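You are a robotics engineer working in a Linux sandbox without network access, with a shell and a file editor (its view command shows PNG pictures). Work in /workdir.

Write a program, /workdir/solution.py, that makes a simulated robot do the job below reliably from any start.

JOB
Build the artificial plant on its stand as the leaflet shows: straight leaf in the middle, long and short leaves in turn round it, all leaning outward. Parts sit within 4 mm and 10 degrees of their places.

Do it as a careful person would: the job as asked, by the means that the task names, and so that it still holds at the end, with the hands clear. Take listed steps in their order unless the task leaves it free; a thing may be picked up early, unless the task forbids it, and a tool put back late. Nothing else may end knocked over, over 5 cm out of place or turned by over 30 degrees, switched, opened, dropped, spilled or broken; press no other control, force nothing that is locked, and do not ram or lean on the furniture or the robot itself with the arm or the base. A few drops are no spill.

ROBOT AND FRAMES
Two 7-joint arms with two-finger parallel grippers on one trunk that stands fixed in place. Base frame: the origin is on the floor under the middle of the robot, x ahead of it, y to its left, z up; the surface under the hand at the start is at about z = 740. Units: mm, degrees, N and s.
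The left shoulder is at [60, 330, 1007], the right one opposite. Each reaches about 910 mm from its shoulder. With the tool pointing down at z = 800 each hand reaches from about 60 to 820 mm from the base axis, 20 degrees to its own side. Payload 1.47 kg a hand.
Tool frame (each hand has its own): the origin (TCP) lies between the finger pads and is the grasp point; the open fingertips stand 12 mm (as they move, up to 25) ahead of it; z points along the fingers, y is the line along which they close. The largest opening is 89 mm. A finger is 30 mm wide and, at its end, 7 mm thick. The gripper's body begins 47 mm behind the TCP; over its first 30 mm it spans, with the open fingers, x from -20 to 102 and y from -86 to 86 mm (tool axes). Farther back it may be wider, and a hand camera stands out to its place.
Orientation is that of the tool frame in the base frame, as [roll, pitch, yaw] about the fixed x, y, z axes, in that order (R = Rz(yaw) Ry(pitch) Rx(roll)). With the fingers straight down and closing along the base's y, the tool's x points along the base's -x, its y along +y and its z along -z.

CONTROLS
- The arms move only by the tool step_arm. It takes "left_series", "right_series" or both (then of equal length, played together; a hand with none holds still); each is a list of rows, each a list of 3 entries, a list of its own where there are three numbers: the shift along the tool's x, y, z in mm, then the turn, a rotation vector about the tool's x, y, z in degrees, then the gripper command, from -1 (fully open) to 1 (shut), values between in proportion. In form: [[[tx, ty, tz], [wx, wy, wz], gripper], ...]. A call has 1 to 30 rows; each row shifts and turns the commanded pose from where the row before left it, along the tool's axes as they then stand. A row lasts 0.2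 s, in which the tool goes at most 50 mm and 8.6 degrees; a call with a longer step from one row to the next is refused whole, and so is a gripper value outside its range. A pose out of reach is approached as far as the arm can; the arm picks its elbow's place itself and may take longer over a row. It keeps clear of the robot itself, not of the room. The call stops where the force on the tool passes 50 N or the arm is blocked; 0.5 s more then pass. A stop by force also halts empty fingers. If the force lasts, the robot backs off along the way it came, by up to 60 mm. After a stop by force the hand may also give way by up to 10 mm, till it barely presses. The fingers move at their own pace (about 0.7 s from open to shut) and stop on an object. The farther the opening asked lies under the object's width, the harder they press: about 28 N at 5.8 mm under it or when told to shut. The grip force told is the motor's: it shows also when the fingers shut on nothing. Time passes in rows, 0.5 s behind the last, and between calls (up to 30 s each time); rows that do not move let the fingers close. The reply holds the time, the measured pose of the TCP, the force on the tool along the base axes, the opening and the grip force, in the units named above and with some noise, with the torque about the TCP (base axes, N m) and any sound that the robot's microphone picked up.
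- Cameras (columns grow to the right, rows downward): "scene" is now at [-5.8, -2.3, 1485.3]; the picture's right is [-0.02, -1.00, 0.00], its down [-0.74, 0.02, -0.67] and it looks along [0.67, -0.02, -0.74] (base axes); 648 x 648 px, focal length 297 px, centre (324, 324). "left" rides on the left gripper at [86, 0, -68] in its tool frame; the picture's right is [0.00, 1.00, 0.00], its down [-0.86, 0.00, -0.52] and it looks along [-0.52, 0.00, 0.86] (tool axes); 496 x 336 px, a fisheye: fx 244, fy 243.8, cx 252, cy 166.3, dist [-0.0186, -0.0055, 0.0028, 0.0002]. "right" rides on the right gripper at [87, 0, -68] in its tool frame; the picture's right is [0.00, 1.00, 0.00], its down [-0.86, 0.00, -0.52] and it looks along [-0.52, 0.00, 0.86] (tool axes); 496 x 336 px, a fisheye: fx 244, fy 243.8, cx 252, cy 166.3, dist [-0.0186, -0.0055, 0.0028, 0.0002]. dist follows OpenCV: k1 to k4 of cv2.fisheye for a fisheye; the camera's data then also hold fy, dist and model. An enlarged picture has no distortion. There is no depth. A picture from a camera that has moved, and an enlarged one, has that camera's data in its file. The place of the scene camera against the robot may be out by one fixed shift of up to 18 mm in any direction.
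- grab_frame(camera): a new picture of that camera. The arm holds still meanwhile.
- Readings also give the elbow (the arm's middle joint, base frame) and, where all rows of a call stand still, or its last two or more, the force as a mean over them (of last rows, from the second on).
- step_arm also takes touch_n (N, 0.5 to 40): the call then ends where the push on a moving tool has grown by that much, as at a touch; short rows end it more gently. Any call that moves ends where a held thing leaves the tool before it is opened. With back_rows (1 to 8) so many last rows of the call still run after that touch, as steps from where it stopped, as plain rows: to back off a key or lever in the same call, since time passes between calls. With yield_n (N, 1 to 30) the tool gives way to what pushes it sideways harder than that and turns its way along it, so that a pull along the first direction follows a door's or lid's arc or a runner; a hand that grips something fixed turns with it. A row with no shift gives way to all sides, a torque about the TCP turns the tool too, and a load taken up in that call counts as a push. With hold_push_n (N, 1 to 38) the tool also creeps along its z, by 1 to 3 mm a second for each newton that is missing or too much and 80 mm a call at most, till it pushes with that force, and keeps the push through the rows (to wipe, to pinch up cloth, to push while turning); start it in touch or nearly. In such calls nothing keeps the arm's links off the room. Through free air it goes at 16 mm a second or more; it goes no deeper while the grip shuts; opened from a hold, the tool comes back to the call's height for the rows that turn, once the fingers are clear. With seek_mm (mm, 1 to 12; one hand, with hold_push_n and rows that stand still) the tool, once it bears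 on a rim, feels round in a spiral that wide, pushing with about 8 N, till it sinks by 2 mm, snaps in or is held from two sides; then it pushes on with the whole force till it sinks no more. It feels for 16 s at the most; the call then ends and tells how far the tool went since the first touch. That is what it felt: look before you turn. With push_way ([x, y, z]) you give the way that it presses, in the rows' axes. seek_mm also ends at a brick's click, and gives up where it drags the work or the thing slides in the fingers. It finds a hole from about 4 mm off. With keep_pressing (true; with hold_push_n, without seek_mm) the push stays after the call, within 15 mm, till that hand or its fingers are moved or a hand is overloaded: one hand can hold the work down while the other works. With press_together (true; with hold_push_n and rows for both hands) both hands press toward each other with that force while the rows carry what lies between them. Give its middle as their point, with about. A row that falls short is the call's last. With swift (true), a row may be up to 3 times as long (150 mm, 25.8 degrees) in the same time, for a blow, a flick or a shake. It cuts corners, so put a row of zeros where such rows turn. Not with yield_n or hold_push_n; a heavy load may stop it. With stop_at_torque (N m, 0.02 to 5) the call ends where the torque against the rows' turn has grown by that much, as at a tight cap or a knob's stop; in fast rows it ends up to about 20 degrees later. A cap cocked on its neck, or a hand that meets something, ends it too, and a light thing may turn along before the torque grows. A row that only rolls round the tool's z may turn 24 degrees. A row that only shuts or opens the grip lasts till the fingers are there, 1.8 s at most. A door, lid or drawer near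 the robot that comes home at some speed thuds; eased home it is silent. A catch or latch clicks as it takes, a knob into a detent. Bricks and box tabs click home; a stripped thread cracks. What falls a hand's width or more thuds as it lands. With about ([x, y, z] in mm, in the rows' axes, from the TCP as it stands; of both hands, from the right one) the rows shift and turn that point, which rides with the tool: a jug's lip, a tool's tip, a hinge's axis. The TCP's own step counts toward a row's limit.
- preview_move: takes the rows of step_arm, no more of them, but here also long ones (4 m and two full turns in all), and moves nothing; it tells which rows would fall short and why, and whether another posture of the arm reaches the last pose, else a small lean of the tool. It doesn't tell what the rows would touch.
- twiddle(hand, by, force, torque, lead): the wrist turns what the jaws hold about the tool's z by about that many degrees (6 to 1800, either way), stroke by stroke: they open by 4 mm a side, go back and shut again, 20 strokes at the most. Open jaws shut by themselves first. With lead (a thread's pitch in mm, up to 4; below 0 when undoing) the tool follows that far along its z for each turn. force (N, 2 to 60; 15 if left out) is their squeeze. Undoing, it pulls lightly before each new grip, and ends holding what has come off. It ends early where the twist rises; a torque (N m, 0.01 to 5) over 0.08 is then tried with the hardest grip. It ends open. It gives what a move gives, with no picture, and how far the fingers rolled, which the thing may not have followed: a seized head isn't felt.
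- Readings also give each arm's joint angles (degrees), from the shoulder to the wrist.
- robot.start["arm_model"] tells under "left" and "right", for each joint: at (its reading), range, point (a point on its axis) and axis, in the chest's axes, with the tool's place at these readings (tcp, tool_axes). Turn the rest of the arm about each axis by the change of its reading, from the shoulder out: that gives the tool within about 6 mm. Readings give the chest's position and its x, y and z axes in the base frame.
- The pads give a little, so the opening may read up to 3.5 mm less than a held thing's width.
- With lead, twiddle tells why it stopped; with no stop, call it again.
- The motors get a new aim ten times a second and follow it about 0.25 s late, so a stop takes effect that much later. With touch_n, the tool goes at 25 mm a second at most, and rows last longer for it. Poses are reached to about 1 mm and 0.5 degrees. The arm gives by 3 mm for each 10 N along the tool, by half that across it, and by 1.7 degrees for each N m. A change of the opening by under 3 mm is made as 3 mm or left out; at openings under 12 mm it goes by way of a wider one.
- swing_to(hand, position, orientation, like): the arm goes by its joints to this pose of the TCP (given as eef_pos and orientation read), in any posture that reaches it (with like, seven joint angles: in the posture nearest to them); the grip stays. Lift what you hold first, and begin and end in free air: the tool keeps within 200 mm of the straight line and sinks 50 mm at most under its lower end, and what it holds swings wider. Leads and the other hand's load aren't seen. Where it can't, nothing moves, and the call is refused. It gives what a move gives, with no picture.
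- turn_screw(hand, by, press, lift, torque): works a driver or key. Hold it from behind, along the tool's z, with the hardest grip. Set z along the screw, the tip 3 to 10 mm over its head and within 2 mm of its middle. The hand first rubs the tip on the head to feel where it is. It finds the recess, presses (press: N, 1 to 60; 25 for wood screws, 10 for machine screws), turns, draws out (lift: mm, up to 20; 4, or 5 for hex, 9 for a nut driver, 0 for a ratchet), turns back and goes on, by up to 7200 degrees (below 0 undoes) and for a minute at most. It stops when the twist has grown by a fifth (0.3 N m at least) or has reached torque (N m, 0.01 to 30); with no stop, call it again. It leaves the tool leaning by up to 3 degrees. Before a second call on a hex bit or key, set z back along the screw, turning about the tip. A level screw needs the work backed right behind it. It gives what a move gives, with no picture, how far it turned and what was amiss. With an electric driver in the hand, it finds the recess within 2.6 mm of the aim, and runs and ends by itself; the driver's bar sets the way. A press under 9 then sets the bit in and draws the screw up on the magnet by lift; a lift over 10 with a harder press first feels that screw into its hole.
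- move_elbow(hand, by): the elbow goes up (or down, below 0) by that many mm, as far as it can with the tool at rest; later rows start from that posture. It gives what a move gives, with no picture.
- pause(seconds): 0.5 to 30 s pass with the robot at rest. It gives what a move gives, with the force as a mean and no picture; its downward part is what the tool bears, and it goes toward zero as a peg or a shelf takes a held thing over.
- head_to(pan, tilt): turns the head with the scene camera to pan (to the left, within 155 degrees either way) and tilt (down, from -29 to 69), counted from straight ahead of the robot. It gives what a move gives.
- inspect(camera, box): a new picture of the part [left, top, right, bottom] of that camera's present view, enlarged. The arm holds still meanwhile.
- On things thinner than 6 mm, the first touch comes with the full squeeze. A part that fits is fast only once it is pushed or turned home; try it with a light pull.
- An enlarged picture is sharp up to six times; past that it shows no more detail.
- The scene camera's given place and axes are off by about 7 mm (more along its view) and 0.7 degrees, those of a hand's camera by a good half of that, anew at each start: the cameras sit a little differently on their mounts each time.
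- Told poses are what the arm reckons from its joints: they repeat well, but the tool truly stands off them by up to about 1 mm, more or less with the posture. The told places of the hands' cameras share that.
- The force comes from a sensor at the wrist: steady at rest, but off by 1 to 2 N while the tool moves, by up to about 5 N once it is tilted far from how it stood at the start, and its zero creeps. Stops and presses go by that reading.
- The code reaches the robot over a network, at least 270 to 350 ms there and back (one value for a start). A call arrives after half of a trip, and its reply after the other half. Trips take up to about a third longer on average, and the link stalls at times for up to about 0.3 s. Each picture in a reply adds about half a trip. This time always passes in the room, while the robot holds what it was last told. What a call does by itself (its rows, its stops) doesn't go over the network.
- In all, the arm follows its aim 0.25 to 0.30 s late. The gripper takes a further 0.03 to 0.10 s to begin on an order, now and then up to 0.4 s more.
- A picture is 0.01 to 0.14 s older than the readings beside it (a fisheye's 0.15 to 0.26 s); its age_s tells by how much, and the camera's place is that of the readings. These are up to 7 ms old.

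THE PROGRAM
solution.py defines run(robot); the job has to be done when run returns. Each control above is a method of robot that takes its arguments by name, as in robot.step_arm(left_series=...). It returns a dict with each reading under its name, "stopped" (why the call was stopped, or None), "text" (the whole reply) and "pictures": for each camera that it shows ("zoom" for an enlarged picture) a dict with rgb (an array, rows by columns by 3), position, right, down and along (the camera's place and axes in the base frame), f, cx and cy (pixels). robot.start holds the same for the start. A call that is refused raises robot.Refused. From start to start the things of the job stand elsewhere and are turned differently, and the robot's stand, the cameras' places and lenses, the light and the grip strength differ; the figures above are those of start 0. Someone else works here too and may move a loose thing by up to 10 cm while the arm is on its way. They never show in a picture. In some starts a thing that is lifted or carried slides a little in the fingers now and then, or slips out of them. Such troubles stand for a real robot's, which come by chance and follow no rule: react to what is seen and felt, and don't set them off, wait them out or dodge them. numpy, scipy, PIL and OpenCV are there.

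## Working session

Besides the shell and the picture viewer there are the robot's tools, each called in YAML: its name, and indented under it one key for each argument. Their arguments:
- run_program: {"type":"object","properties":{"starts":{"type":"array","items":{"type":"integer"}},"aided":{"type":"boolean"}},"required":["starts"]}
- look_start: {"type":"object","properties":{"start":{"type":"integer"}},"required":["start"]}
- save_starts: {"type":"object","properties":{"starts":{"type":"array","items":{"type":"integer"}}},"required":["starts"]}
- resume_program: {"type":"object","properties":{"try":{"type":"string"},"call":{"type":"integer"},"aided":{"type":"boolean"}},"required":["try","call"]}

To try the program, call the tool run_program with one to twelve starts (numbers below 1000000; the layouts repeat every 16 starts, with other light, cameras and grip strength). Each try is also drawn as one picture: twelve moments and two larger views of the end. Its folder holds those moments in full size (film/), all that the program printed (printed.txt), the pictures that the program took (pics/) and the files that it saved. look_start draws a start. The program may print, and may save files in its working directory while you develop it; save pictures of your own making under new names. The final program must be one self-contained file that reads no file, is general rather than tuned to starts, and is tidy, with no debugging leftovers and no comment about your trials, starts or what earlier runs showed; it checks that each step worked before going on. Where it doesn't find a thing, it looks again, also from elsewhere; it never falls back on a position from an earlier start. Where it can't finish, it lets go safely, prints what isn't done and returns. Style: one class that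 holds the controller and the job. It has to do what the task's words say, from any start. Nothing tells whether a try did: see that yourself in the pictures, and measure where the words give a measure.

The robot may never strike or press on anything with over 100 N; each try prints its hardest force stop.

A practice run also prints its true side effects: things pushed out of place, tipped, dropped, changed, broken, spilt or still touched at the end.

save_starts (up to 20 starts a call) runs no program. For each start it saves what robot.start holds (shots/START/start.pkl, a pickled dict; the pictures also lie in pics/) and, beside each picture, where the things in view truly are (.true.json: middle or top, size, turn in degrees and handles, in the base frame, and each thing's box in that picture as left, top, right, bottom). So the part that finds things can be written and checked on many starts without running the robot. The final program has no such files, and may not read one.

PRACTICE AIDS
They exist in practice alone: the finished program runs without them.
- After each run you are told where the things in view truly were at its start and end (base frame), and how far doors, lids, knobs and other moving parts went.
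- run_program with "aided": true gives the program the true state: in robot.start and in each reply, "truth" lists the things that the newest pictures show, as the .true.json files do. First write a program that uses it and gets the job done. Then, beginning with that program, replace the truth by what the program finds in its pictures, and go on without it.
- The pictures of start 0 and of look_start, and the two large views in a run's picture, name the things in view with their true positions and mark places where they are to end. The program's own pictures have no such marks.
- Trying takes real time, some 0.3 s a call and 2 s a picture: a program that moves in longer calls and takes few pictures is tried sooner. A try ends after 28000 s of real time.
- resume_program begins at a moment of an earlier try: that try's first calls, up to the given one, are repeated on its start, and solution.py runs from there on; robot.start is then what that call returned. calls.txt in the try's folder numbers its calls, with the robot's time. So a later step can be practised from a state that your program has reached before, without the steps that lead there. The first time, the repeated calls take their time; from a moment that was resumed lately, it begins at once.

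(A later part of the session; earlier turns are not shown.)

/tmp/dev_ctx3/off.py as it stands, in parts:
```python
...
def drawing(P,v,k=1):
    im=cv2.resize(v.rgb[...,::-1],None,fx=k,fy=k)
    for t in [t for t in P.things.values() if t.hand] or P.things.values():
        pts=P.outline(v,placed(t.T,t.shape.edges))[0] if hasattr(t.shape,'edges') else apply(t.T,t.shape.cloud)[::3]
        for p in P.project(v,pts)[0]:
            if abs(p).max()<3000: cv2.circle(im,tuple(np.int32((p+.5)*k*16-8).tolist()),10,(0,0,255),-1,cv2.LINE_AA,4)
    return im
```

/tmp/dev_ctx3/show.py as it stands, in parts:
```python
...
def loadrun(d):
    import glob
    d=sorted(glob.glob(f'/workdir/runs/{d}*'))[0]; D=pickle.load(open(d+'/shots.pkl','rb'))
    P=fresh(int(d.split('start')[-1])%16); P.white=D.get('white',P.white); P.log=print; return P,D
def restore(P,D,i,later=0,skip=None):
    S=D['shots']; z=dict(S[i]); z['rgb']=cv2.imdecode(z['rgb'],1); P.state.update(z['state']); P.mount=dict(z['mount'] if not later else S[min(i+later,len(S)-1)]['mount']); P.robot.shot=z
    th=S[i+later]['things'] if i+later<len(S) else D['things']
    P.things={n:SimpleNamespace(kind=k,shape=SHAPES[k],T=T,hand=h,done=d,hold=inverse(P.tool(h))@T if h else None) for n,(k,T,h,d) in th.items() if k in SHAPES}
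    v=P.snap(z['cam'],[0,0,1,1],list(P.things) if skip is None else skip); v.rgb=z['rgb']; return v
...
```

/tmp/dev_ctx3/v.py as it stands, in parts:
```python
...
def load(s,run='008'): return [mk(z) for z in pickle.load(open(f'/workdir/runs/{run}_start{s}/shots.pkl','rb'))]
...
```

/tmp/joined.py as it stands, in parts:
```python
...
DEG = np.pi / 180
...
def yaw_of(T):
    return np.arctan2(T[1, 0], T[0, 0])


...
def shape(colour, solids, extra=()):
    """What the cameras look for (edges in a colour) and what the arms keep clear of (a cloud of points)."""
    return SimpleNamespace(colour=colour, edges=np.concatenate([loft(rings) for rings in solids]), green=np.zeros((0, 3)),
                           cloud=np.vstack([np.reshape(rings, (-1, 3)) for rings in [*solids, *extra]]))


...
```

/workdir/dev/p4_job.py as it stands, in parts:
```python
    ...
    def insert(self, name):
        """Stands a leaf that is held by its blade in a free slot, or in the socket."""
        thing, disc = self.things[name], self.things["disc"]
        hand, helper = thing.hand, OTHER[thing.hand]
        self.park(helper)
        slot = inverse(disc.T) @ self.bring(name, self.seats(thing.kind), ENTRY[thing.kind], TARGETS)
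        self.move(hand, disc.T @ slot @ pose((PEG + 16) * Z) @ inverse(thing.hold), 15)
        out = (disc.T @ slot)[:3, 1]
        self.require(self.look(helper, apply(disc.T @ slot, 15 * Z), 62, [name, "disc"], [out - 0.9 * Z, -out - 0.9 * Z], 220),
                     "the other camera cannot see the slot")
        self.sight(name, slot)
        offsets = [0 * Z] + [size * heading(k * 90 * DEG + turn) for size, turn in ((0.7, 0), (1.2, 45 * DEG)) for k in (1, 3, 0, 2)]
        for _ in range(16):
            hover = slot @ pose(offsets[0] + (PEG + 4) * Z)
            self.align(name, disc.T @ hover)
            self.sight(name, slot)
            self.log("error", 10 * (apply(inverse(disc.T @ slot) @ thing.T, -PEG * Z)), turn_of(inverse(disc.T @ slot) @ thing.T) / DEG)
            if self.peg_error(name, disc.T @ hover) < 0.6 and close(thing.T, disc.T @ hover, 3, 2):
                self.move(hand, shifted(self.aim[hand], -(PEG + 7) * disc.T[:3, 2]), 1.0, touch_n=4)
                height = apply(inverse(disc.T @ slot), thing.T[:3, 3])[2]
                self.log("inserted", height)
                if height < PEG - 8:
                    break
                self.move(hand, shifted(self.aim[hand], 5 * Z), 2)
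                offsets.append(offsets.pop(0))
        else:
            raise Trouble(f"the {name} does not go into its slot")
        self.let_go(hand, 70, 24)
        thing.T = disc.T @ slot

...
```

run_program:
  starts: [15,2,4,6]

```text
start 15: the program ran to its end; ended at 1613 s after 666 calls; force stops 0; side effects: none; picture: runs/017_start15/film.png
truly, at the start (base frame, mm): three-legged plant stand middle [517.0, 102.0, 774.0], turned 145.0 degrees; clay pot middle [528.0, 357.0, 789.0], turned -94.0 degrees; cement weight middle [585.0, 563.0, 766.0], turned -91.0 degrees; pebble disc middle [472.0, -95.0, 761.0], turned 61.0 degrees; long leaf middle [670.0, -100.0, 748.0], turned 176.0 degrees; short leaf middle [659.0, 391.0, 751.0], turned -20.0 degrees; long leaf middle [772.0, -161.0, 836.0], turned 92.0 degrees; short leaf middle [697.0, 378.0, 751.0], turned -7.0 degrees; long leaf middle [811.0, -250.0, 762.0], turned 91.0 degrees; short leaf middle [735.0, 197.0, 751.0], turned 76.0 degrees; straight leaf middle [622.0, -311.0, 745.0], turned -9.0 degrees; long leaf rack middle [758.0, -189.0, 754.0], turned -88.0 degrees; short leaf rack middle [755.0, 335.0, 754.0], turned -90.0 degrees
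truly, at the end (base frame, mm): three-legged plant stand middle [361.0, 24.0, 774.0], turned 125.0 degrees; clay pot middle [351.0, 16.0, 830.0], turned -123.0 degrees; cement weight middle [351.0, 16.0, 813.0], turned -84.0 degrees; pebble disc middle [351.0, 16.0, 864.0], turned 64.0 degrees; long leaf middle [355.0, -39.0, 936.0], turned 4.0 degrees; short leaf middle [347.0, 74.0, 914.0], turned -176.0 degrees; long leaf middle [303.0, 40.0, 936.0], turned -116.0 degrees; short leaf middle [305.0, -16.0, 914.0], turned -56.0 degrees; long leaf middle [397.0, 48.0, 936.0], turned 124.0 degrees; short leaf middle [404.0, -9.0, 914.0], turned 64.0 degrees; straight leaf middle [351.0, 16.0, 967.0], turned 124.0 degrees
Looking again: the long leaf 3 does not stay still in the hand.
The plant is built.

start 2: the program ran to its end; ended at 2094 s after 898 calls; force stops 0; side effects: none; picture: runs/017_start2/film.png
truly, at the start (base frame, mm): three-legged plant stand middle [676.0, -34.0, 774.0], turned 144.0 degrees; clay pot middle [620.0, 190.0, 789.0], turned -90.0 degrees; cement weight middle [559.0, 356.0, 766.0], turned -159.0 degrees; pebble disc middle [524.0, -225.0, 761.0], turned -174.0 degrees; long leaf middle [480.0, 28.0, 748.0], turned -19.0 degrees; short leaf middle [742.0, 427.0, 751.0], turned 173.0 degrees; long leaf middle [786.0, -216.0, 746.0], turned 175.0 degrees; short leaf middle [773.0, 235.0, 814.0], turned 90.0 degrees; long leaf middle [693.0, -367.0, 755.0], turned -155.0 degrees; short leaf middle [701.0, 144.0, 751.0], turned 18.0 degrees; straight leaf middle [790.0, -396.0, 745.0], turned 120.0 degrees
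truly, at the end (base frame, mm): three-legged plant stand middle [357.0, 16.0, 774.0], turned 144.0 degrees; clay pot middle [349.0, 5.0, 830.0], turned -141.0 degrees; cement weight middle [351.0, 5.0, 813.0], turned -170.0 degrees; pebble disc middle [349.0, 6.0, 864.0], turned -156.0 degrees; long leaf middle [294.0, 12.0, 936.0], turned -97.0 degrees; short leaf middle [407.0, -1.0, 914.0], turned 83.0 degrees; long leaf middle [371.0, -45.0, 936.0], turned 24.0 degrees; short leaf middle [315.0, -40.0, 914.0], turned -36.0 degrees; long leaf middle [382.0, 50.0, 936.0], turned 144.0 degrees; short leaf middle [326.0, 59.0, 914.0], turned -156.0 degrees; straight leaf middle [349.0, 5.0, 967.0], turned 144.0 degrees
Looking again: the stand has moved.
Looking again: the short leaf 3 cannot be handed over from this grip.
Looking again: the long leaf 3 is not where it was thought to be.
Looking again: the fingers met something on their way to the long leaf 1.
Looking again: the fingers met something on their way to the long leaf 1.
The plant is built.

start 4: the program ran to its end; ended at 1386 s after 592 calls; force stops 0; side effects: ap rack0 is still touched; picture: runs/017_start4/film.png
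truly, at the start (base frame, mm): three-legged plant stand middle [700.0, 99.0, 774.0], turned -96.0 degrees; clay pot middle [542.0, 300.0, 789.0], turned 11.0 degrees; cement weight middle [533.0, 520.0, 766.0], turned -146.0 degrees; pebble disc middle [466.0, -163.0, 761.0], turned -19.0 degrees; long leaf middle [603.0, -38.0, 748.0], turned -119.0 degrees; short leaf middle [679.0, 543.0, 751.0], turned -103.0 degrees; long leaf middle [803.0, -144.0, 746.0], turned -165.0 degrees; short leaf middle [690.0, 384.0, 751.0], turned 157.0 degrees; long leaf middle [720.0, -352.0, 748.0], turned -48.0 degrees; short leaf middle [757.0, 154.0, 746.0], turned 44.0 degrees; straight leaf middle [585.0, -315.0, 745.0], turned 6.0 degrees; long leaf rack middle [725.0, -170.0, 754.0], turned -90.0 degrees
truly, at the end (base frame, mm): three-legged plant stand middle [336.0, -3.0, 774.0], turned -76.0 degrees; clay pot middle [350.0, -1.0, 830.0], turned -5.0 degrees; cement weight middle [351.0, 0.0, 813.0], turned 157.0 degrees; pebble disc middle [349.0, -1.0, 864.0], turned -21.0 degrees; long leaf middle [603.0, -38.0, 748.0], turned -119.0 degrees; short leaf middle [312.0, 44.0, 914.0], turned -141.0 degrees; long leaf middle [803.0, -144.0, 746.0], turned -165.0 degrees; short leaf middle [690.0, 384.0, 751.0], turned 157.0 degrees; long leaf middle [720.0, -352.0, 748.0], turned -48.0 degrees; short leaf middle [406.0, 9.0, 914.0], turned 100.0 degrees; straight leaf middle [585.0, -315.0, 745.0], turned 6.0 degrees; short leaf rack middle [743.0, 320.0, 754.0], turned -89.0 degrees; plant leaflet middle [918.0, 94.0, 873.0], turned -91.0 degrees
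Looking again: the short leaf 3 slipped out.
Looking again: the fingers met something on their way to the short leaf 1.
Looking again: the fingers met something on their way to the short leaf 1.
Looking again: the fingers met something on their way to the short leaf 1.
Looking again: the fingers met something on their way to the short leaf 1.
                              ^^^^^^^^^^^^^^^^^^^^^^^^^^^^^^^^^^^^^^
SystemError: too many troubles

start 6: the program ran to its end; ended at 1597 s after 633 calls; force stops 0; side effects: none; picture: runs/017_start6/film.png
truly, at the start (base frame, mm): three-legged plant stand middle [650.0, -103.0, 774.0], turned -92.0 degrees; clay pot middle [574.0, 53.0, 789.0], turned 4.0 degrees; cement weight middle [576.0, 230.0, 766.0], turned -50.0 degrees; pebble disc middle [465.0, -228.0, 761.0], turned 48.0 degrees; long leaf middle [646.0, -209.0, 746.0], turned -140.0 degrees; short leaf middle [749.0, 255.0, 751.0], turned 72.0 degrees; long leaf middle [717.0, -391.0, 836.0], turned 85.0 degrees; short leaf middle [699.0, 118.0, 751.0], turned -17.0 degrees; long leaf middle [522.0, -401.0, 746.0], turned -56.0 degrees; short leaf middle [744.0, -49.0, 745.0], turned -11.0 degrees; straight leaf middle [571.0, -461.0, 745.0], turned 151.0 degrees; short leaf rack middle [755.0, 135.0, 754.0], turned -90.0 degrees
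truly, at the end (base frame, mm): three-legged plant stand middle [339.0, 5.0, 774.0], turned -112.0 degrees; clay pot middle [353.0, -1.0, 830.0], turned -54.0 degrees; cement weight middle [352.0, 0.0, 813.0], turned -52.0 degrees; pebble disc middle [352.0, -2.0, 864.0], turned 8.0 degrees; long leaf middle [396.0, 33.0, 936.0], turned 128.0 degrees; short leaf middle [344.0, 56.0, 914.0], turned -172.0 degrees; long leaf middle [360.0, -56.0, 936.0], turned 8.0 degrees; short leaf middle [407.0, -23.0, 914.0], turned 68.0 degrees; long leaf middle [302.0, 19.0, 936.0], turned -112.0 degrees; short leaf middle [306.0, -38.0, 914.0], turned -52.0 degrees; straight leaf middle [352.0, -2.0, 967.0], turned 128.0 degrees
Looking again: the fingers met something on their way to the short leaf 1.
The plant is built.
```

```bash
cd /workdir; ls runs/017_start4 | grep -v "^ck"; for s in 4 2 6 15; do echo "--- $s"; dev/lg 017_start$s | grep "^==\|TROUBLE\|^grasp\|^inserted\|^push\|^flip\|^real" | grep -v "== advance\|== hand_over\|== insert\|== stack" | cut -c1-125 | tr '\n' ';' | sed 's/;grasp/\ngrasp/g; s/ leaf//g; s/inserted/ins/g'; echo; done
```

```text
calls.txt
film
film.png
log.txt
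pics
printed.txt
shots.pkl
solution.py
--- 4
== survey [0] @ 0
grasp short 3 left 1.26 29.00 [ 0.2 -0.1 -1. ] [ 10.9 39.8 0. 86.2 3.3 44.6 -27.9];TROUBLE the short 3 slipped out;== free_hands [] @ 75;== survey [70] @ 80
grasp stand left 0.24 24 [ 0. 0. -1.] [20.2 45.7 0. 69.6 0. 64.7 13.8]
grasp pot left 0.15 24 [-0.1 0. -1. ] [ 3.3 22.2 0. 99.4 0.1 62.5 -88.2]
grasp weight left 0.37 40 [-0. 0. -1.] [-21.8 15.7 0. 117.3 0. 47. 4.9]
grasp disc left 0.21 38 [ 0. 0. -1.] [50.5 38.9 0. 80.7 0. 60.4 1. ]
grasp short 2 left 0.52 29.00 [-0. -0. -1.] [-21.5 36.1 0. 88.8 0.6 55.5 -35. ];ins -0.48
grasp short 3 left 1.61 29.00 [ 0.2 0.2 -1. ] [ 14.8 45.2 0. 76. -13.7 53.1 -26.3];ins 0.16
grasp short 3 left 0.15 26.00 [-0.4 -0.1 -0.9] [ 31.7 17.2 0. 87.9 16.6 93.2 -49. ];ins -0.50
grasp short 1 left 2.16 29.00 [ 0.1 0.2 -1. ] [ -5.5 39.1 0. 86.1 -11. 49.8 68.3];TROUBLE the fingers met something on their way to the short 1;== free_hands [] @ 394;== survey [70] @ 400
grasp short 1 left 2.49 29.00 [ 0.1 0.2 -1. ] [ -5.2 40.4 0. 83.5 -11.3 52.5 68.5];TROUBLE the fingers met something on their way to the short 1;== free_hands [] @ 442;== survey [70] @ 448
grasp short 1 left 2.50 29.00 [ 0.2 -0.1 -1. ] [-11.7 34. 0. 96.3 13.6 39.3 40.6];TROUBLE the fingers met something on their way to the short 1;== free_hands [] @ 491;== survey [70] @ 497
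grasp short 1 left 2.43 29.00 [ 0.1 0.2 -1. ] [ -5.2 40.4 0. 83.6 -11.5 52.4 68.8];TROUBLE the fingers met something on their way to the short 1;== free_hands [] @ 542;== survey [70] @ 547
grasp short 1 left 2.42 29.00 [ 0.1 0.2 -1. ] [ -5.3 39.8 0. 84.6 -11.4 51.4 68.7];TROUBLE the fingers met something on their way to the short 1;real 915.16 cpu 144.06 sim 1385.80 calls 592;
--- 2
== survey [0] @ 0
grasp stand right 0.21 24 [ 0. 0. -1.] [26.5 41.6 0. 76.6 0. 61.8 32.4];TROUBLE the stand has moved;== free_hands [] @ 85;== survey [70] @ 91
grasp stand right 0.19 24 [ 0. -0. -1.] [ 27.7 35.9 0. 86.2 0. 57.9 -25.9]
grasp pot left 0.15 24 [-0. -0.1 -1. ] [ 7.4 33.6 0. 82.1 3.5 66.7 -37.6]
grasp weight left 0.39 40 [ 0. 0. -1.] [ -3.1 14.1 0. 119.6 -0. 46.3 -10.7]
grasp disc right 0.47 38 [ 0. -0. -1.] [ 12.8 10. 0. 124.9 -0. 45.2 6.7]
grasp short 2 left 0.51 29.00 [ 0.1 -0.2 -1. ] [ 16.5 47.7 0. 71.3 9.8 55.6 -60.4];ins -0.16
grasp short 1 left 0.60 29.00 [ 0. 0.2 -1. ] [ -8.1 53.5 0. 60.6 -11.1 63.5 79.3];ins -0.75
grasp short 3 left 5.29 37.00 [ 0.4 0.3 -0.9] [ 14.9 33.6 0. 96.4 -37.5 35.7 -107. ];== free_hands [] @ 396;== set_aside [short 3] @ 399;== survey [70] @ 408
grasp short 3 left 0.84 29.00 [-0.1 0.1 -1. ] [ -0.4 20.6 0. 113.7 -5.9 49.6 42.4];ins -0.59
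grasp long 2 right 1.17 29.00 [-0.2 0.1 -1. ] [ 30.6 23.5 0. 108.4 11.4 58.8 -44.2];ins -1.07;TROUBLE the long 3 is not where it was thought to be;== free_hands [] @ 579;== survey [70] @ 584
grasp long 3 right 2.18 29.00 [ 0.2 0.6 -0.7] [-26.3 47.6 0. 77.7 45.9 69.5 8.1];ins -0.63
grasp long 1 right 5.96 21.00 [ 0. -0.1 -1. ] [ 4.9 64.6 0. 39.5 -3.8 75. -82.6];TROUBLE the fingers met something on their way to the long 1;== free_hands [] @ 708;== survey [70] @ 713
grasp long 1 right 4.91 29.00 [ 0. -0.1 -1. ] [ 4.9 66.2 0. 36.7 -3.7 76.7 -82.7];TROUBLE the fingers met something on their way to the long 1;== free_hands [] @ 755;== survey [70] @ 761
grasp long 1 right 3.99 21.00 [ 0.1 -0.1 -1. ] [ 5. 59.6 0. 49.5 -4.2 68.4 -81.9];ins -0.26
grasp straight 1 right 1.16 29.00 [ 0. -0.1 -1. ] [ -7. 44.9 0. 75.4 -6.8 58.1 -33.8];flip [0.38 0.36];ins 0.14;== review [] @ 889;real 1542.11 cpu 259.62 sim 2093.80 calls 898;
--- 6
== survey [0] @ 0
grasp stand right 0.19 24 [ 0. 0. -1.] [21.6 35.3 0. 87.2 -0. 57.5 23.9]
grasp pot left 0.15 24 [-0. -0.1 -1. ] [ 20.6 30.4 0. 87.5 4.2 63.6 -21.7]
grasp weight left 0.32 40 [ 0. 0. -1.] [ 10.9 18.6 0. 113.2 0. 48.2 -7.8]
grasp disc left 0.43 38 [ 0. 0. -1.] [53.9 53. 0. 56.6 0. 70.4 26.5]
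grasp short 2 left 0.81 29.00 [ 0. 0. -1.] [ 22.3 50.1 0. 65.1 -0.1 64.8 -84.1];ins -0.56
grasp short 3 right 1.57 29.00 [ 0.1 0.4 -0.9] [ 18. 58.8 0. 56.4 27.5 54.7 -75.8];ins -0.69
grasp short 1 left 4.44 29.00 [ 0.1 -0.3 -1. ] [ 0.2 62.2 0. 46.3 18.2 67.7 -28.4];TROUBLE the fingers met something on their way to the short 1;== free_hands [] @ 338;== survey [70] @ 344
grasp short 1 left 3.21 29.00 [ 0.1 -0.3 -1. ] [ 0.1 62.8 0. 45.1 18.2 68.5 -28.3];ins -0.35
grasp long 2 right 1.09 29.00 [-0. -0.1 -1. ] [ 7.7 41.5 0. 80.7 -4.5 58.4 63.9];ins -0.10
grasp long 1 right 1.47 29.00 [-0.1 -0.1 -1. ] [ -1. 24.2 0. 108. -5.7 52.6 -27.1];ins -1.25
grasp long 3 right 4.94 37.00 [ 0.1 0.5 -0.9] [-19.2 41.1 0. 80.3 33.3 64.7 74.5];ins -1.12
grasp straight 1 right 1.55 29.00 [ 0.1 -0.1 -1. ] [-22.4 15.7 0. 123.2 -3.7 36.6 -81.4];flip [0.49 0.42];ins 1.28;== review [] @ 624;real 1134.64 cpu 167.63 sim 1597.20 calls 633;
--- 15
== survey [0] @ 0
grasp stand right 0.20 24 [-0. -0. -1.] [ 40.6 33.3 0. 90.4 -0. 56.3 -74.2]
grasp pot left 0.16 24 [-0.1 -0. -1. ] [ -3.3 19.9 0. 102.6 0. 61.4 -89.9]
grasp weight left 0.22 40 [ 0. -0. -1.] [-24. 27.1 0. 100.2 0. 52.7 -4.7]
grasp disc left 0.21 38 [ 0. 0. -1.] [46. 29.9 0. 95.4 0. 54.7 1.8]
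grasp short 2 left 0.48 29.00 [-0. -0.2 -1. ] [ -5.8 33.2 0. 93.9 11.1 56.8 -122.2];ins -0.94
grasp short 3 left 0.99 29.00 [ 0.2 -0. -1. ] [11.2 53. 0. 63.1 0.2 53.7 -3.1];ins -0.62
grasp short 1 left 1.79 29.00 [ 0.2 -0. -1. ] [ -0.5 27.9 0. 107.8 2.4 30. 86.2];ins -1.24
grasp long 1 right 0.49 29.00 [ 0. 0. -1.] [ 25.2 50.5 0. 65.1 2.3 63.2 -61.4];ins -0.79
grasp long 2 right 2.41 29.00 [ 0.1 -0.1 -1. ] [ 10.4 42.7 0. 75.6 -10.9 55.8 15.3];ins 0.25
grasp long 3 right 4.80 37.00 [ 0.3 -0.3 -0.9] [ 23.9 43.6 0. 77.6 -33.7 52.8 -95. ];== free_hands [] @ 501;== set_aside [long 3] @ 504;== survey [70] @ 511
grasp long 3 right 1.31 29.00 [-0.2 0.1 -1. ] [-18. 2.8 0. 136.5 2.5 52.8 -71.1];ins -0.72
grasp straight 1 right 0.88 29.00 [-0.1 -0.1 -1. ] [ 12.5 37.1 0. 86.8 -6. 63.1 -66.3];flip [0.25 0.21];ins 1.31;== review [] @ 659;real 1173.01 cpu 164.34 sim 1612.60 calls 666;
```

```bash
cd /workdir; dev/lg 017_start4 all | sed -n '/grasp short leaf 3 left 1.26/,/TROUBLE/p' | cut -c1-200 | tail -7;  dev/lg 017_start4 all | sed -n '/grasp short leaf 1 left 2.16/,/TROUBLE/p' | cut -c1-200 | tail -6; dev/lg 017_start2 all | grep -B4 "TROUBLE" | cut -c1-200;  dev/lg 017_start6 all | grep -B4 "TROUBLE" | cut -c1-200; dev/lg 017_start4 | grep -A6 "inserted 0.16" | cut -c1-150
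```

```text
 #71 shot 30 left
refit short leaf 3 1 0.59 [-0.7 -0.1 0. ] 0.33
 #72 step l 1 [715.4 195.6 803. ] [ 0 44 15 86 -11 43 -19] w 28.5 F [ 0.1 -0.1 -0.1] off 0.37 0.18 
 #73 step l 14 T [720.9 193. 768.6] [ 0 48 14 84 -12 40 -19] w 28.5 F [-0.1 0.3 0.1] off 0.34 0.18 
 #74 step l 1 [721. 193. 768.8] [ 0 48 14 84 -12 40 -19] w 15.2 F [0.2 0.1 0.2] 
 #75 step l 4 [720.8 193.1 813.5] [ 0 44 15 84 -11 45 -19] w 0.0 F [ 0.2 0. -0.1] stopped in row 4 (left hand): the held thing left the tool; the commanded pose is now the measured one off 0.37 0.19 S
TROUBLE the short leaf 3 slipped out
 #391 step l 8 [703.1 418.8 830.1] [ 24 46 -40 86 24 52 48] w 28.1 F [-0.5 -0.1 0.4] off 0.39 0.13 
 #392 shot 121 left
refit short leaf 1 1 0.60 [-0.1 0.1 0. ] 0.01
 #393 step l 1 [705.6 422.5 806.3] [ 22 49 -38 85 26 50 47] w 28.1 F [-0.4 -0.4 0.1] off 0.75 0.13 
 #394 step l 15 T [706.8 424.8 794.9] [ 22 50 -37 85 26 49 47] w 28.1 F [ 0. -0.2 0. ] stopped in row 8 (left hand): the force on the tool changed by as much as was asked; the commanded pose now lies 
TROUBLE the fingers met something on their way to the short leaf 1
 #83 step r 8 [ 638.9 -113.5 940.7] [ 20 28 -8 86 23 66 -14] w 23.7 F [ 0. -0.2 -0.6] off 0.66 0.18 
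 #84 step r 8 [639.5 -41.6 849.9] [ 38 43 -17 77 13 63 25] w 23.7 F [-0.1 0. 0. ] off 1.32 0.21 
 #85 shot 36 right
refit stand 1 0.05 [ 2.2 -1.4 0. ] 2.84
TROUBLE the stand has moved
--
leaf 0.56 2 205 169 [ 704. -419. 756.] [-0.3 0.9 0.1] 4 long 0.42
leaf 0.56 2 36 10 [ 687. -365. 744.] [-0.2 1. 0.1] 2 long 0.44
leaf 0.42 0 205 173 [ 703. -417. 755.] [-0.3 0.9 -0. ] 4 long 0.42
leaf 0.42 0 32 9 [ 793. -396. 750.] [ 0.8 0.6 -0.2] 1 short 0.14
TROUBLE the long leaf 3 is not where it was thought to be
--
 #706 shot 234 right
refit long leaf 1 1 0.57 [-0.4 0.8 0. ] 0.14
 #707 step r 1 [ 776.4 -283. 806.4] [ 1 66 10 42 -13 72 -80] w 20.8 F [ 0.1 0.3 -0.1] off 0.60 0.24 
 #708 step r 15 T [ 777.3 -284.4 785.8] [ 1 67 10 42 -14 70 -80] w 20.8 F [ 0.3 -0.1 0.9] stopped in row 12 (right hand): the force on the tool changed by as much as was asked; the commanded pose now 
TROUBLE the fingers met something on their way to the long leaf 1
--
 #753 shot 257 right
refit long leaf 1 1 0.58 [-0.4 1. 0. ] 0.16
 #754 step r 1 [ 777.1 -284.1 806.1] [ 0 67 12 39 -15 74 -79] w 28.9 F [ 0.4 0.3 -0.3] off 0.61 0.20 
 #755 step r 14 T [ 778.1 -285.3 785.3] [ 0 69 12 40 -15 72 -79] w 28.9 F [0.2 0.1 0.6] stopped in row 11 (right hand): the force on the tool changed by as much as was asked; the commanded pose now li
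TROUBLE the fingers met something on their way to the long leaf 1
 #336 shot 98 left
refit short leaf 1 1 0.62 [-0.1 -0.5 0. ] 0.02
 #337 step l 1 [791. 256.9 808.6] [ -2 65 7 45 11 66 -26] w 28.1 F [-0.5 -0.7 0.5] off 1.79 0.11 
 #338 step l 15 T [794.1 248.2 778.9] [ -1 69 7 43 11 64 -26] w 28.1 F [-0.2 -0.4 1.2] stopped in row 15 (left hand): the force on the tool changed by as much as was asked; the commanded pose now lies
TROUBLE the fingers met something on their way to the short leaf 1
inserted 0.16
refit short leaf 3 2 0.58 [-1. -3.4 -0.5] 0.82
== advance [short] @ 349
leaf 0.56 0 396 294 [399. 16. 919.] [-0.3 -0.2 -0.9] 2 short 0.64
grasp short leaf 3 left 0.15 26.00 [-0.4 -0.1 -0.9] [ 31.7 17.2 0. 87.9 16.6 93.2 -49. ]
refit short leaf 3 1 0.52 [-0.1 1.2 0. ] 1.54
== insert [short leaf 3] @ 361
```

```bash
cd /workdir; export OMP_NUM_THREADS=1 OPENBLAS_NUM_THREADS=1; cat > dev/ck.py <<'F'
exec(open('/workdir/dev/show.py').read().split("if __name__")[0])
import glob,re
def loadck(run,call):
    d=sorted(glob.glob(f'/workdir/runs/{run}*'))[0]
    n=max(k for k in (int(re.findall(r'ck(\d+)',f)[0]) for f in glob.glob(d+'/ck*.pkl')) if k<=call)
    return pickle.load(open(f'{d}/ck{n}.pkl','rb'))
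def sheet(ims,nc=4,W=480):
    ims=[cv2.resize(im,(W,W),interpolation=cv2.INTER_AREA) for im in ims]
    while len(ims)%nc: ims.append(0*ims[0])
    cv2.imwrite('/tmp/s.png',np.vstack([np.hstack(ims[i:i+nc]) for i in range(0,len(ims),nc)]))
F
cat > /tmp/a.py <<'F'
exec(open('/workdir/dev/ck.py').read())
ims=[]
for run,i in(('017_start4',119),('017_start4',120),('017_start2',232),('017_start6',96)):
    P,D=loadrun(run); v=restore(P,D,i); ck=loadck(run,D['shots'][i]['call'])
    for n,t in ck['things'].items():
        if t.kind=='rack':
            c=t.shape.cloud; print(run,n,t.T[:3,3],round(yaw_of(t.T)/DEG,1),np.ptp(c,axis=0))
            rim=(abs(c[:,:2])==abs(c[:,:2]).max(0)).any(1)&((c[:,2]==28)|(c[:,2]==2)); t.shape=SimpleNamespace(cloud=np.repeat(c[rim],3,0)); P.things[n]=t
    ims.append(drawing(P,v))
sheet(ims)
F
python /tmp/a.py
```

```text
017_start4 rack 1 [ 722.  -169.5  740. ] 90.0 [225.  54.  26.]
017_start4 rack 2 [741.  319.3 740. ] 1.5 [ 56.  171.3  26. ]
017_start4 rack 1 [ 722.  -169.5  740. ] 90.0 [225.  54.  26.]
017_start4 rack 2 [741.  319.3 740. ] 1.5 [ 56.  171.3  26. ]
017_start2 rack 1 [758.5 229.8 740. ] 31.3 [175.4  57.7  26. ]
017_start2 rack 2 [ 722. -270.  740.] 90.0 [222.  60.  26.]
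017_start6 rack 1 [ 699.1 -414.6  740. ] 85.8 [224.6  58.9  26. ]
017_start6 rack 2 [753.5 136.5 740. ] 90.0 [171.  57.  26.]
```

View /tmp/s.png

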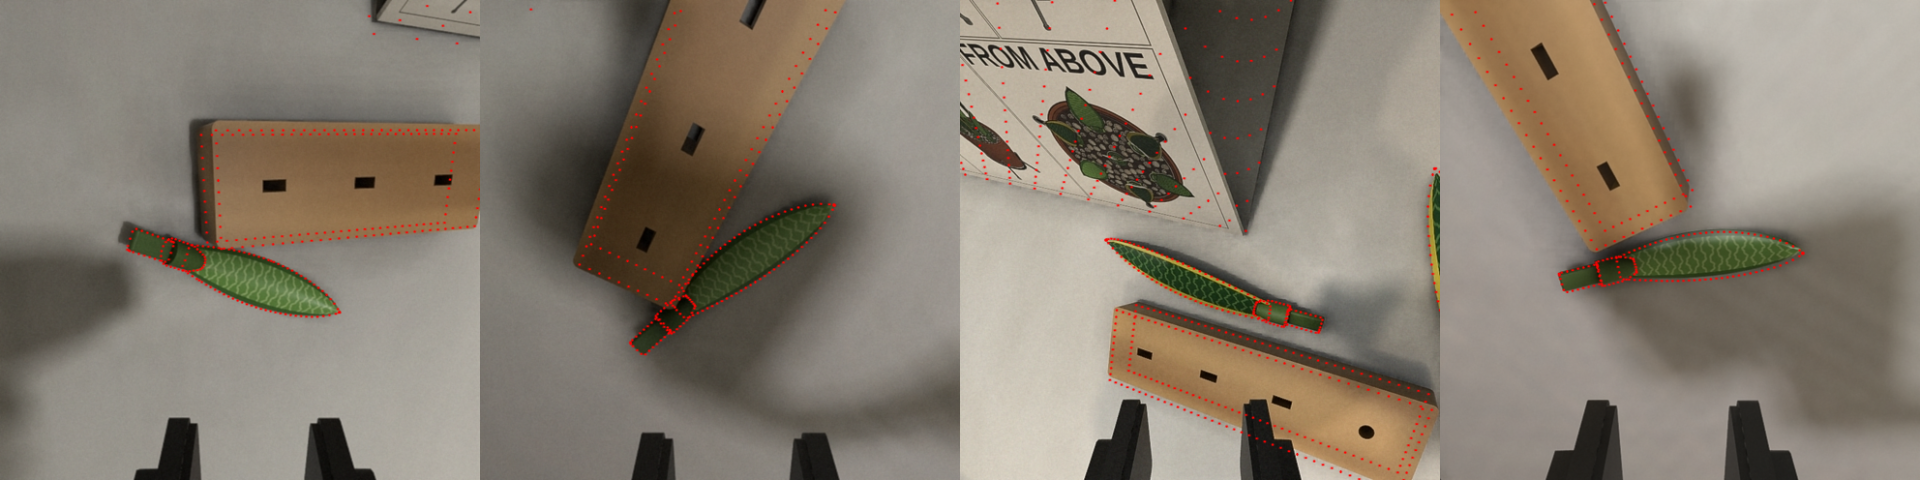

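```bash
cd /workdir; export OMP_NUM_THREADS=1 OPENBLAS_NUM_THREADS=1; python - <<'F'
import json,glob,collections
c=collections.Counter()
for f in glob.glob('shots/*/pics/*.true.json'):
    for t in json.load(open(f))['things']:
        if 'rack' in t['name'] or 'leaflet' in t['name']: c[t['name'],str(t.get('size')),t['centre'][2]]+=1
for k in c.most_common(10): print(k)
F
dev/lg 017_start2 all | grep -B22 "TROUBLE the long leaf 3" | grep "shot\|^leaf" | cut -c1-120; dev/lg 017_start4 all | grep -A12 "inserted 0.16" | grep "shot\|refit"; dev/lg 017_start15 all | grep -B22 "free_hands" | grep -v step | cut -c1-220
```

```text
(('long leaf rack', '[230.0, 60.0, 28.0]', 754.0), 21)
(('short leaf rack', '[175.0, 60.0, 28.0]', 754.0), 15)
(('plant leaflet', '[420.0, 193.0, 265.0]', 873.0), 3)
 #568 shot 184 left
 #570 shot 185 left
 #573 shot 186 right
 #575 shot 187 right
leaf 0.56 0 205 177 [ 704. -417. 755.] [-0.3 0.9 -0. ] 2 long 0.47
 #577 shot 188 right
 #579 shot 189 right
leaf 0.56 2 205 169 [ 704. -419. 756.] [-0.3 0.9 0.1] 4 long 0.42
leaf 0.56 2 36 10 [ 687. -365. 744.] [-0.2 1. 0.1] 2 long 0.44
leaf 0.42 0 205 173 [ 703. -417. 755.] [-0.3 0.9 -0. ] 4 long 0.42
leaf 0.42 0 32 9 [ 793. -396. 750.] [ 0.8 0.6 -0.2] 1 short 0.14
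 #347 shot 107 left
 #349 shot 108 left
refit short leaf 3 2 0.58 [-1. -3.4 -0.5] 0.82
 #485 swin r 0 [ 533.5 -256.4 956.8] [ 10 10 -1 105 -1 75 96] w 3.7 F [-0.2 -0.1 -0.5] 
 #488 shot 137 left
 #489 shot 138 right
refit long leaf 3 2 0.29 [ 1.2 1.4 -2.3] 28.40
meeting 2.47 [ 585.7 19.8 1000.3] [-0.2 -0.5 -0.8] [-0.1 0.1 -1. ] [ 25.3 24.4 0. 91.1 11.4 67.7 127.8] [18.5 26.2 0. 82. 35.3 75.9 12.9]
 #494 shot 139 left
 #495 shot 140 right
refit long leaf 3 2 0.22 [ 0.5 -1.1 4.8] 38.54
meeting 2.62 [ 455.3 -152.7 1042.3] [-0. -0.7 -0.7] [-0.3 -0.1 -0.9] [ 13. 3.7 0. 108.4 0. 88.8 94.7] [ 42. 10.2 0. 104.6 48.6 46.4 -93.1]
 #499 shot 141 left
 #500 shot 142 right
refit long leaf 3 2 0.34 [-4.3 5. -4.4] 25.76
== free_hands [] @ 501
```

```bash
cd /workdir; export OMP_NUM_THREADS=1 OPENBLAS_NUM_THREADS=1; dev/lg 017_start15 all | sed -n '/grasp long leaf 3 right 4.80/,/#485/p' | cut -c1-150 | tail -9; cat > /tmp/a.py <<'F'
exec(open('/workdir/dev/ck.py').read())
ims=[]
for run,ii in(('017_start2',[(186,0),(187,0)]),('017_start4',[(107,2),(108,1)]),('017_start15',[(136,1),(137,2),(138,1),(142,1)])):
    P,D=loadrun(run)
    for i,l in ii: ims.append(drawing(P,restore(P,D,i,l)))
sheet(ims,4,440)
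F
python /tmp/a.py
```

```text
 #479 step r 1 [ 741.9 -148.2 805.4] [ 27 51 -9 75 -28 47 -98] w 10.3 F [-1.4 -0.7 2.3] 
 #480 step r 4 [ 742.4 -149.1 847.8] [ 26 46 -8 75 -27 50 -101] w 3.7 F [-0.3 0. -0.6] off 1.03 0.15 
== hand_over [long leaf 3] @ 480
 #481 step l 1 [ 329.7 499.7 1149.2] [-18 -29 -9 113 -4 95 -27] w 24.8 F [-0.6 -0.1 0.5] 
meeting 2.59 [ 524.2 -173.6 1018.7] [ 0.1 -0.7 -0.7] [-0.2 -0.1 -1. ] [ 9.7 10.1 0. 104.7 -1.7 75.1 96.2] [41.6 20.7 0. 95. 45.1 39. 68. ]
 #482 step r 3 [ 734.8 -185.9 883.2] [ 31 42 -15 78 -26 53 -88] w 3.7 F [-0.1 -0.1 -0.5] off 0.74 0.32 
 #483 step r 30 [ 541.7 -256.1 954.6] [ 48 15 -42 103 7 75 83] w 3.7 F [-0.1 0.1 -0.4] 
 #484 step r 1 [ 533.7 -255.9 956.5] [ 49 14 -43 104 7 76 89] w 3.7 F [-0.3 -0.2 -0.5] off 0.63 0.28 
 #485 swin r 0 [ 533.5 -256.4 956.8] [ 10 10 -1 105 -1 75 96] w 3.7 F [-0.2 -0.1 -0.5] 
```

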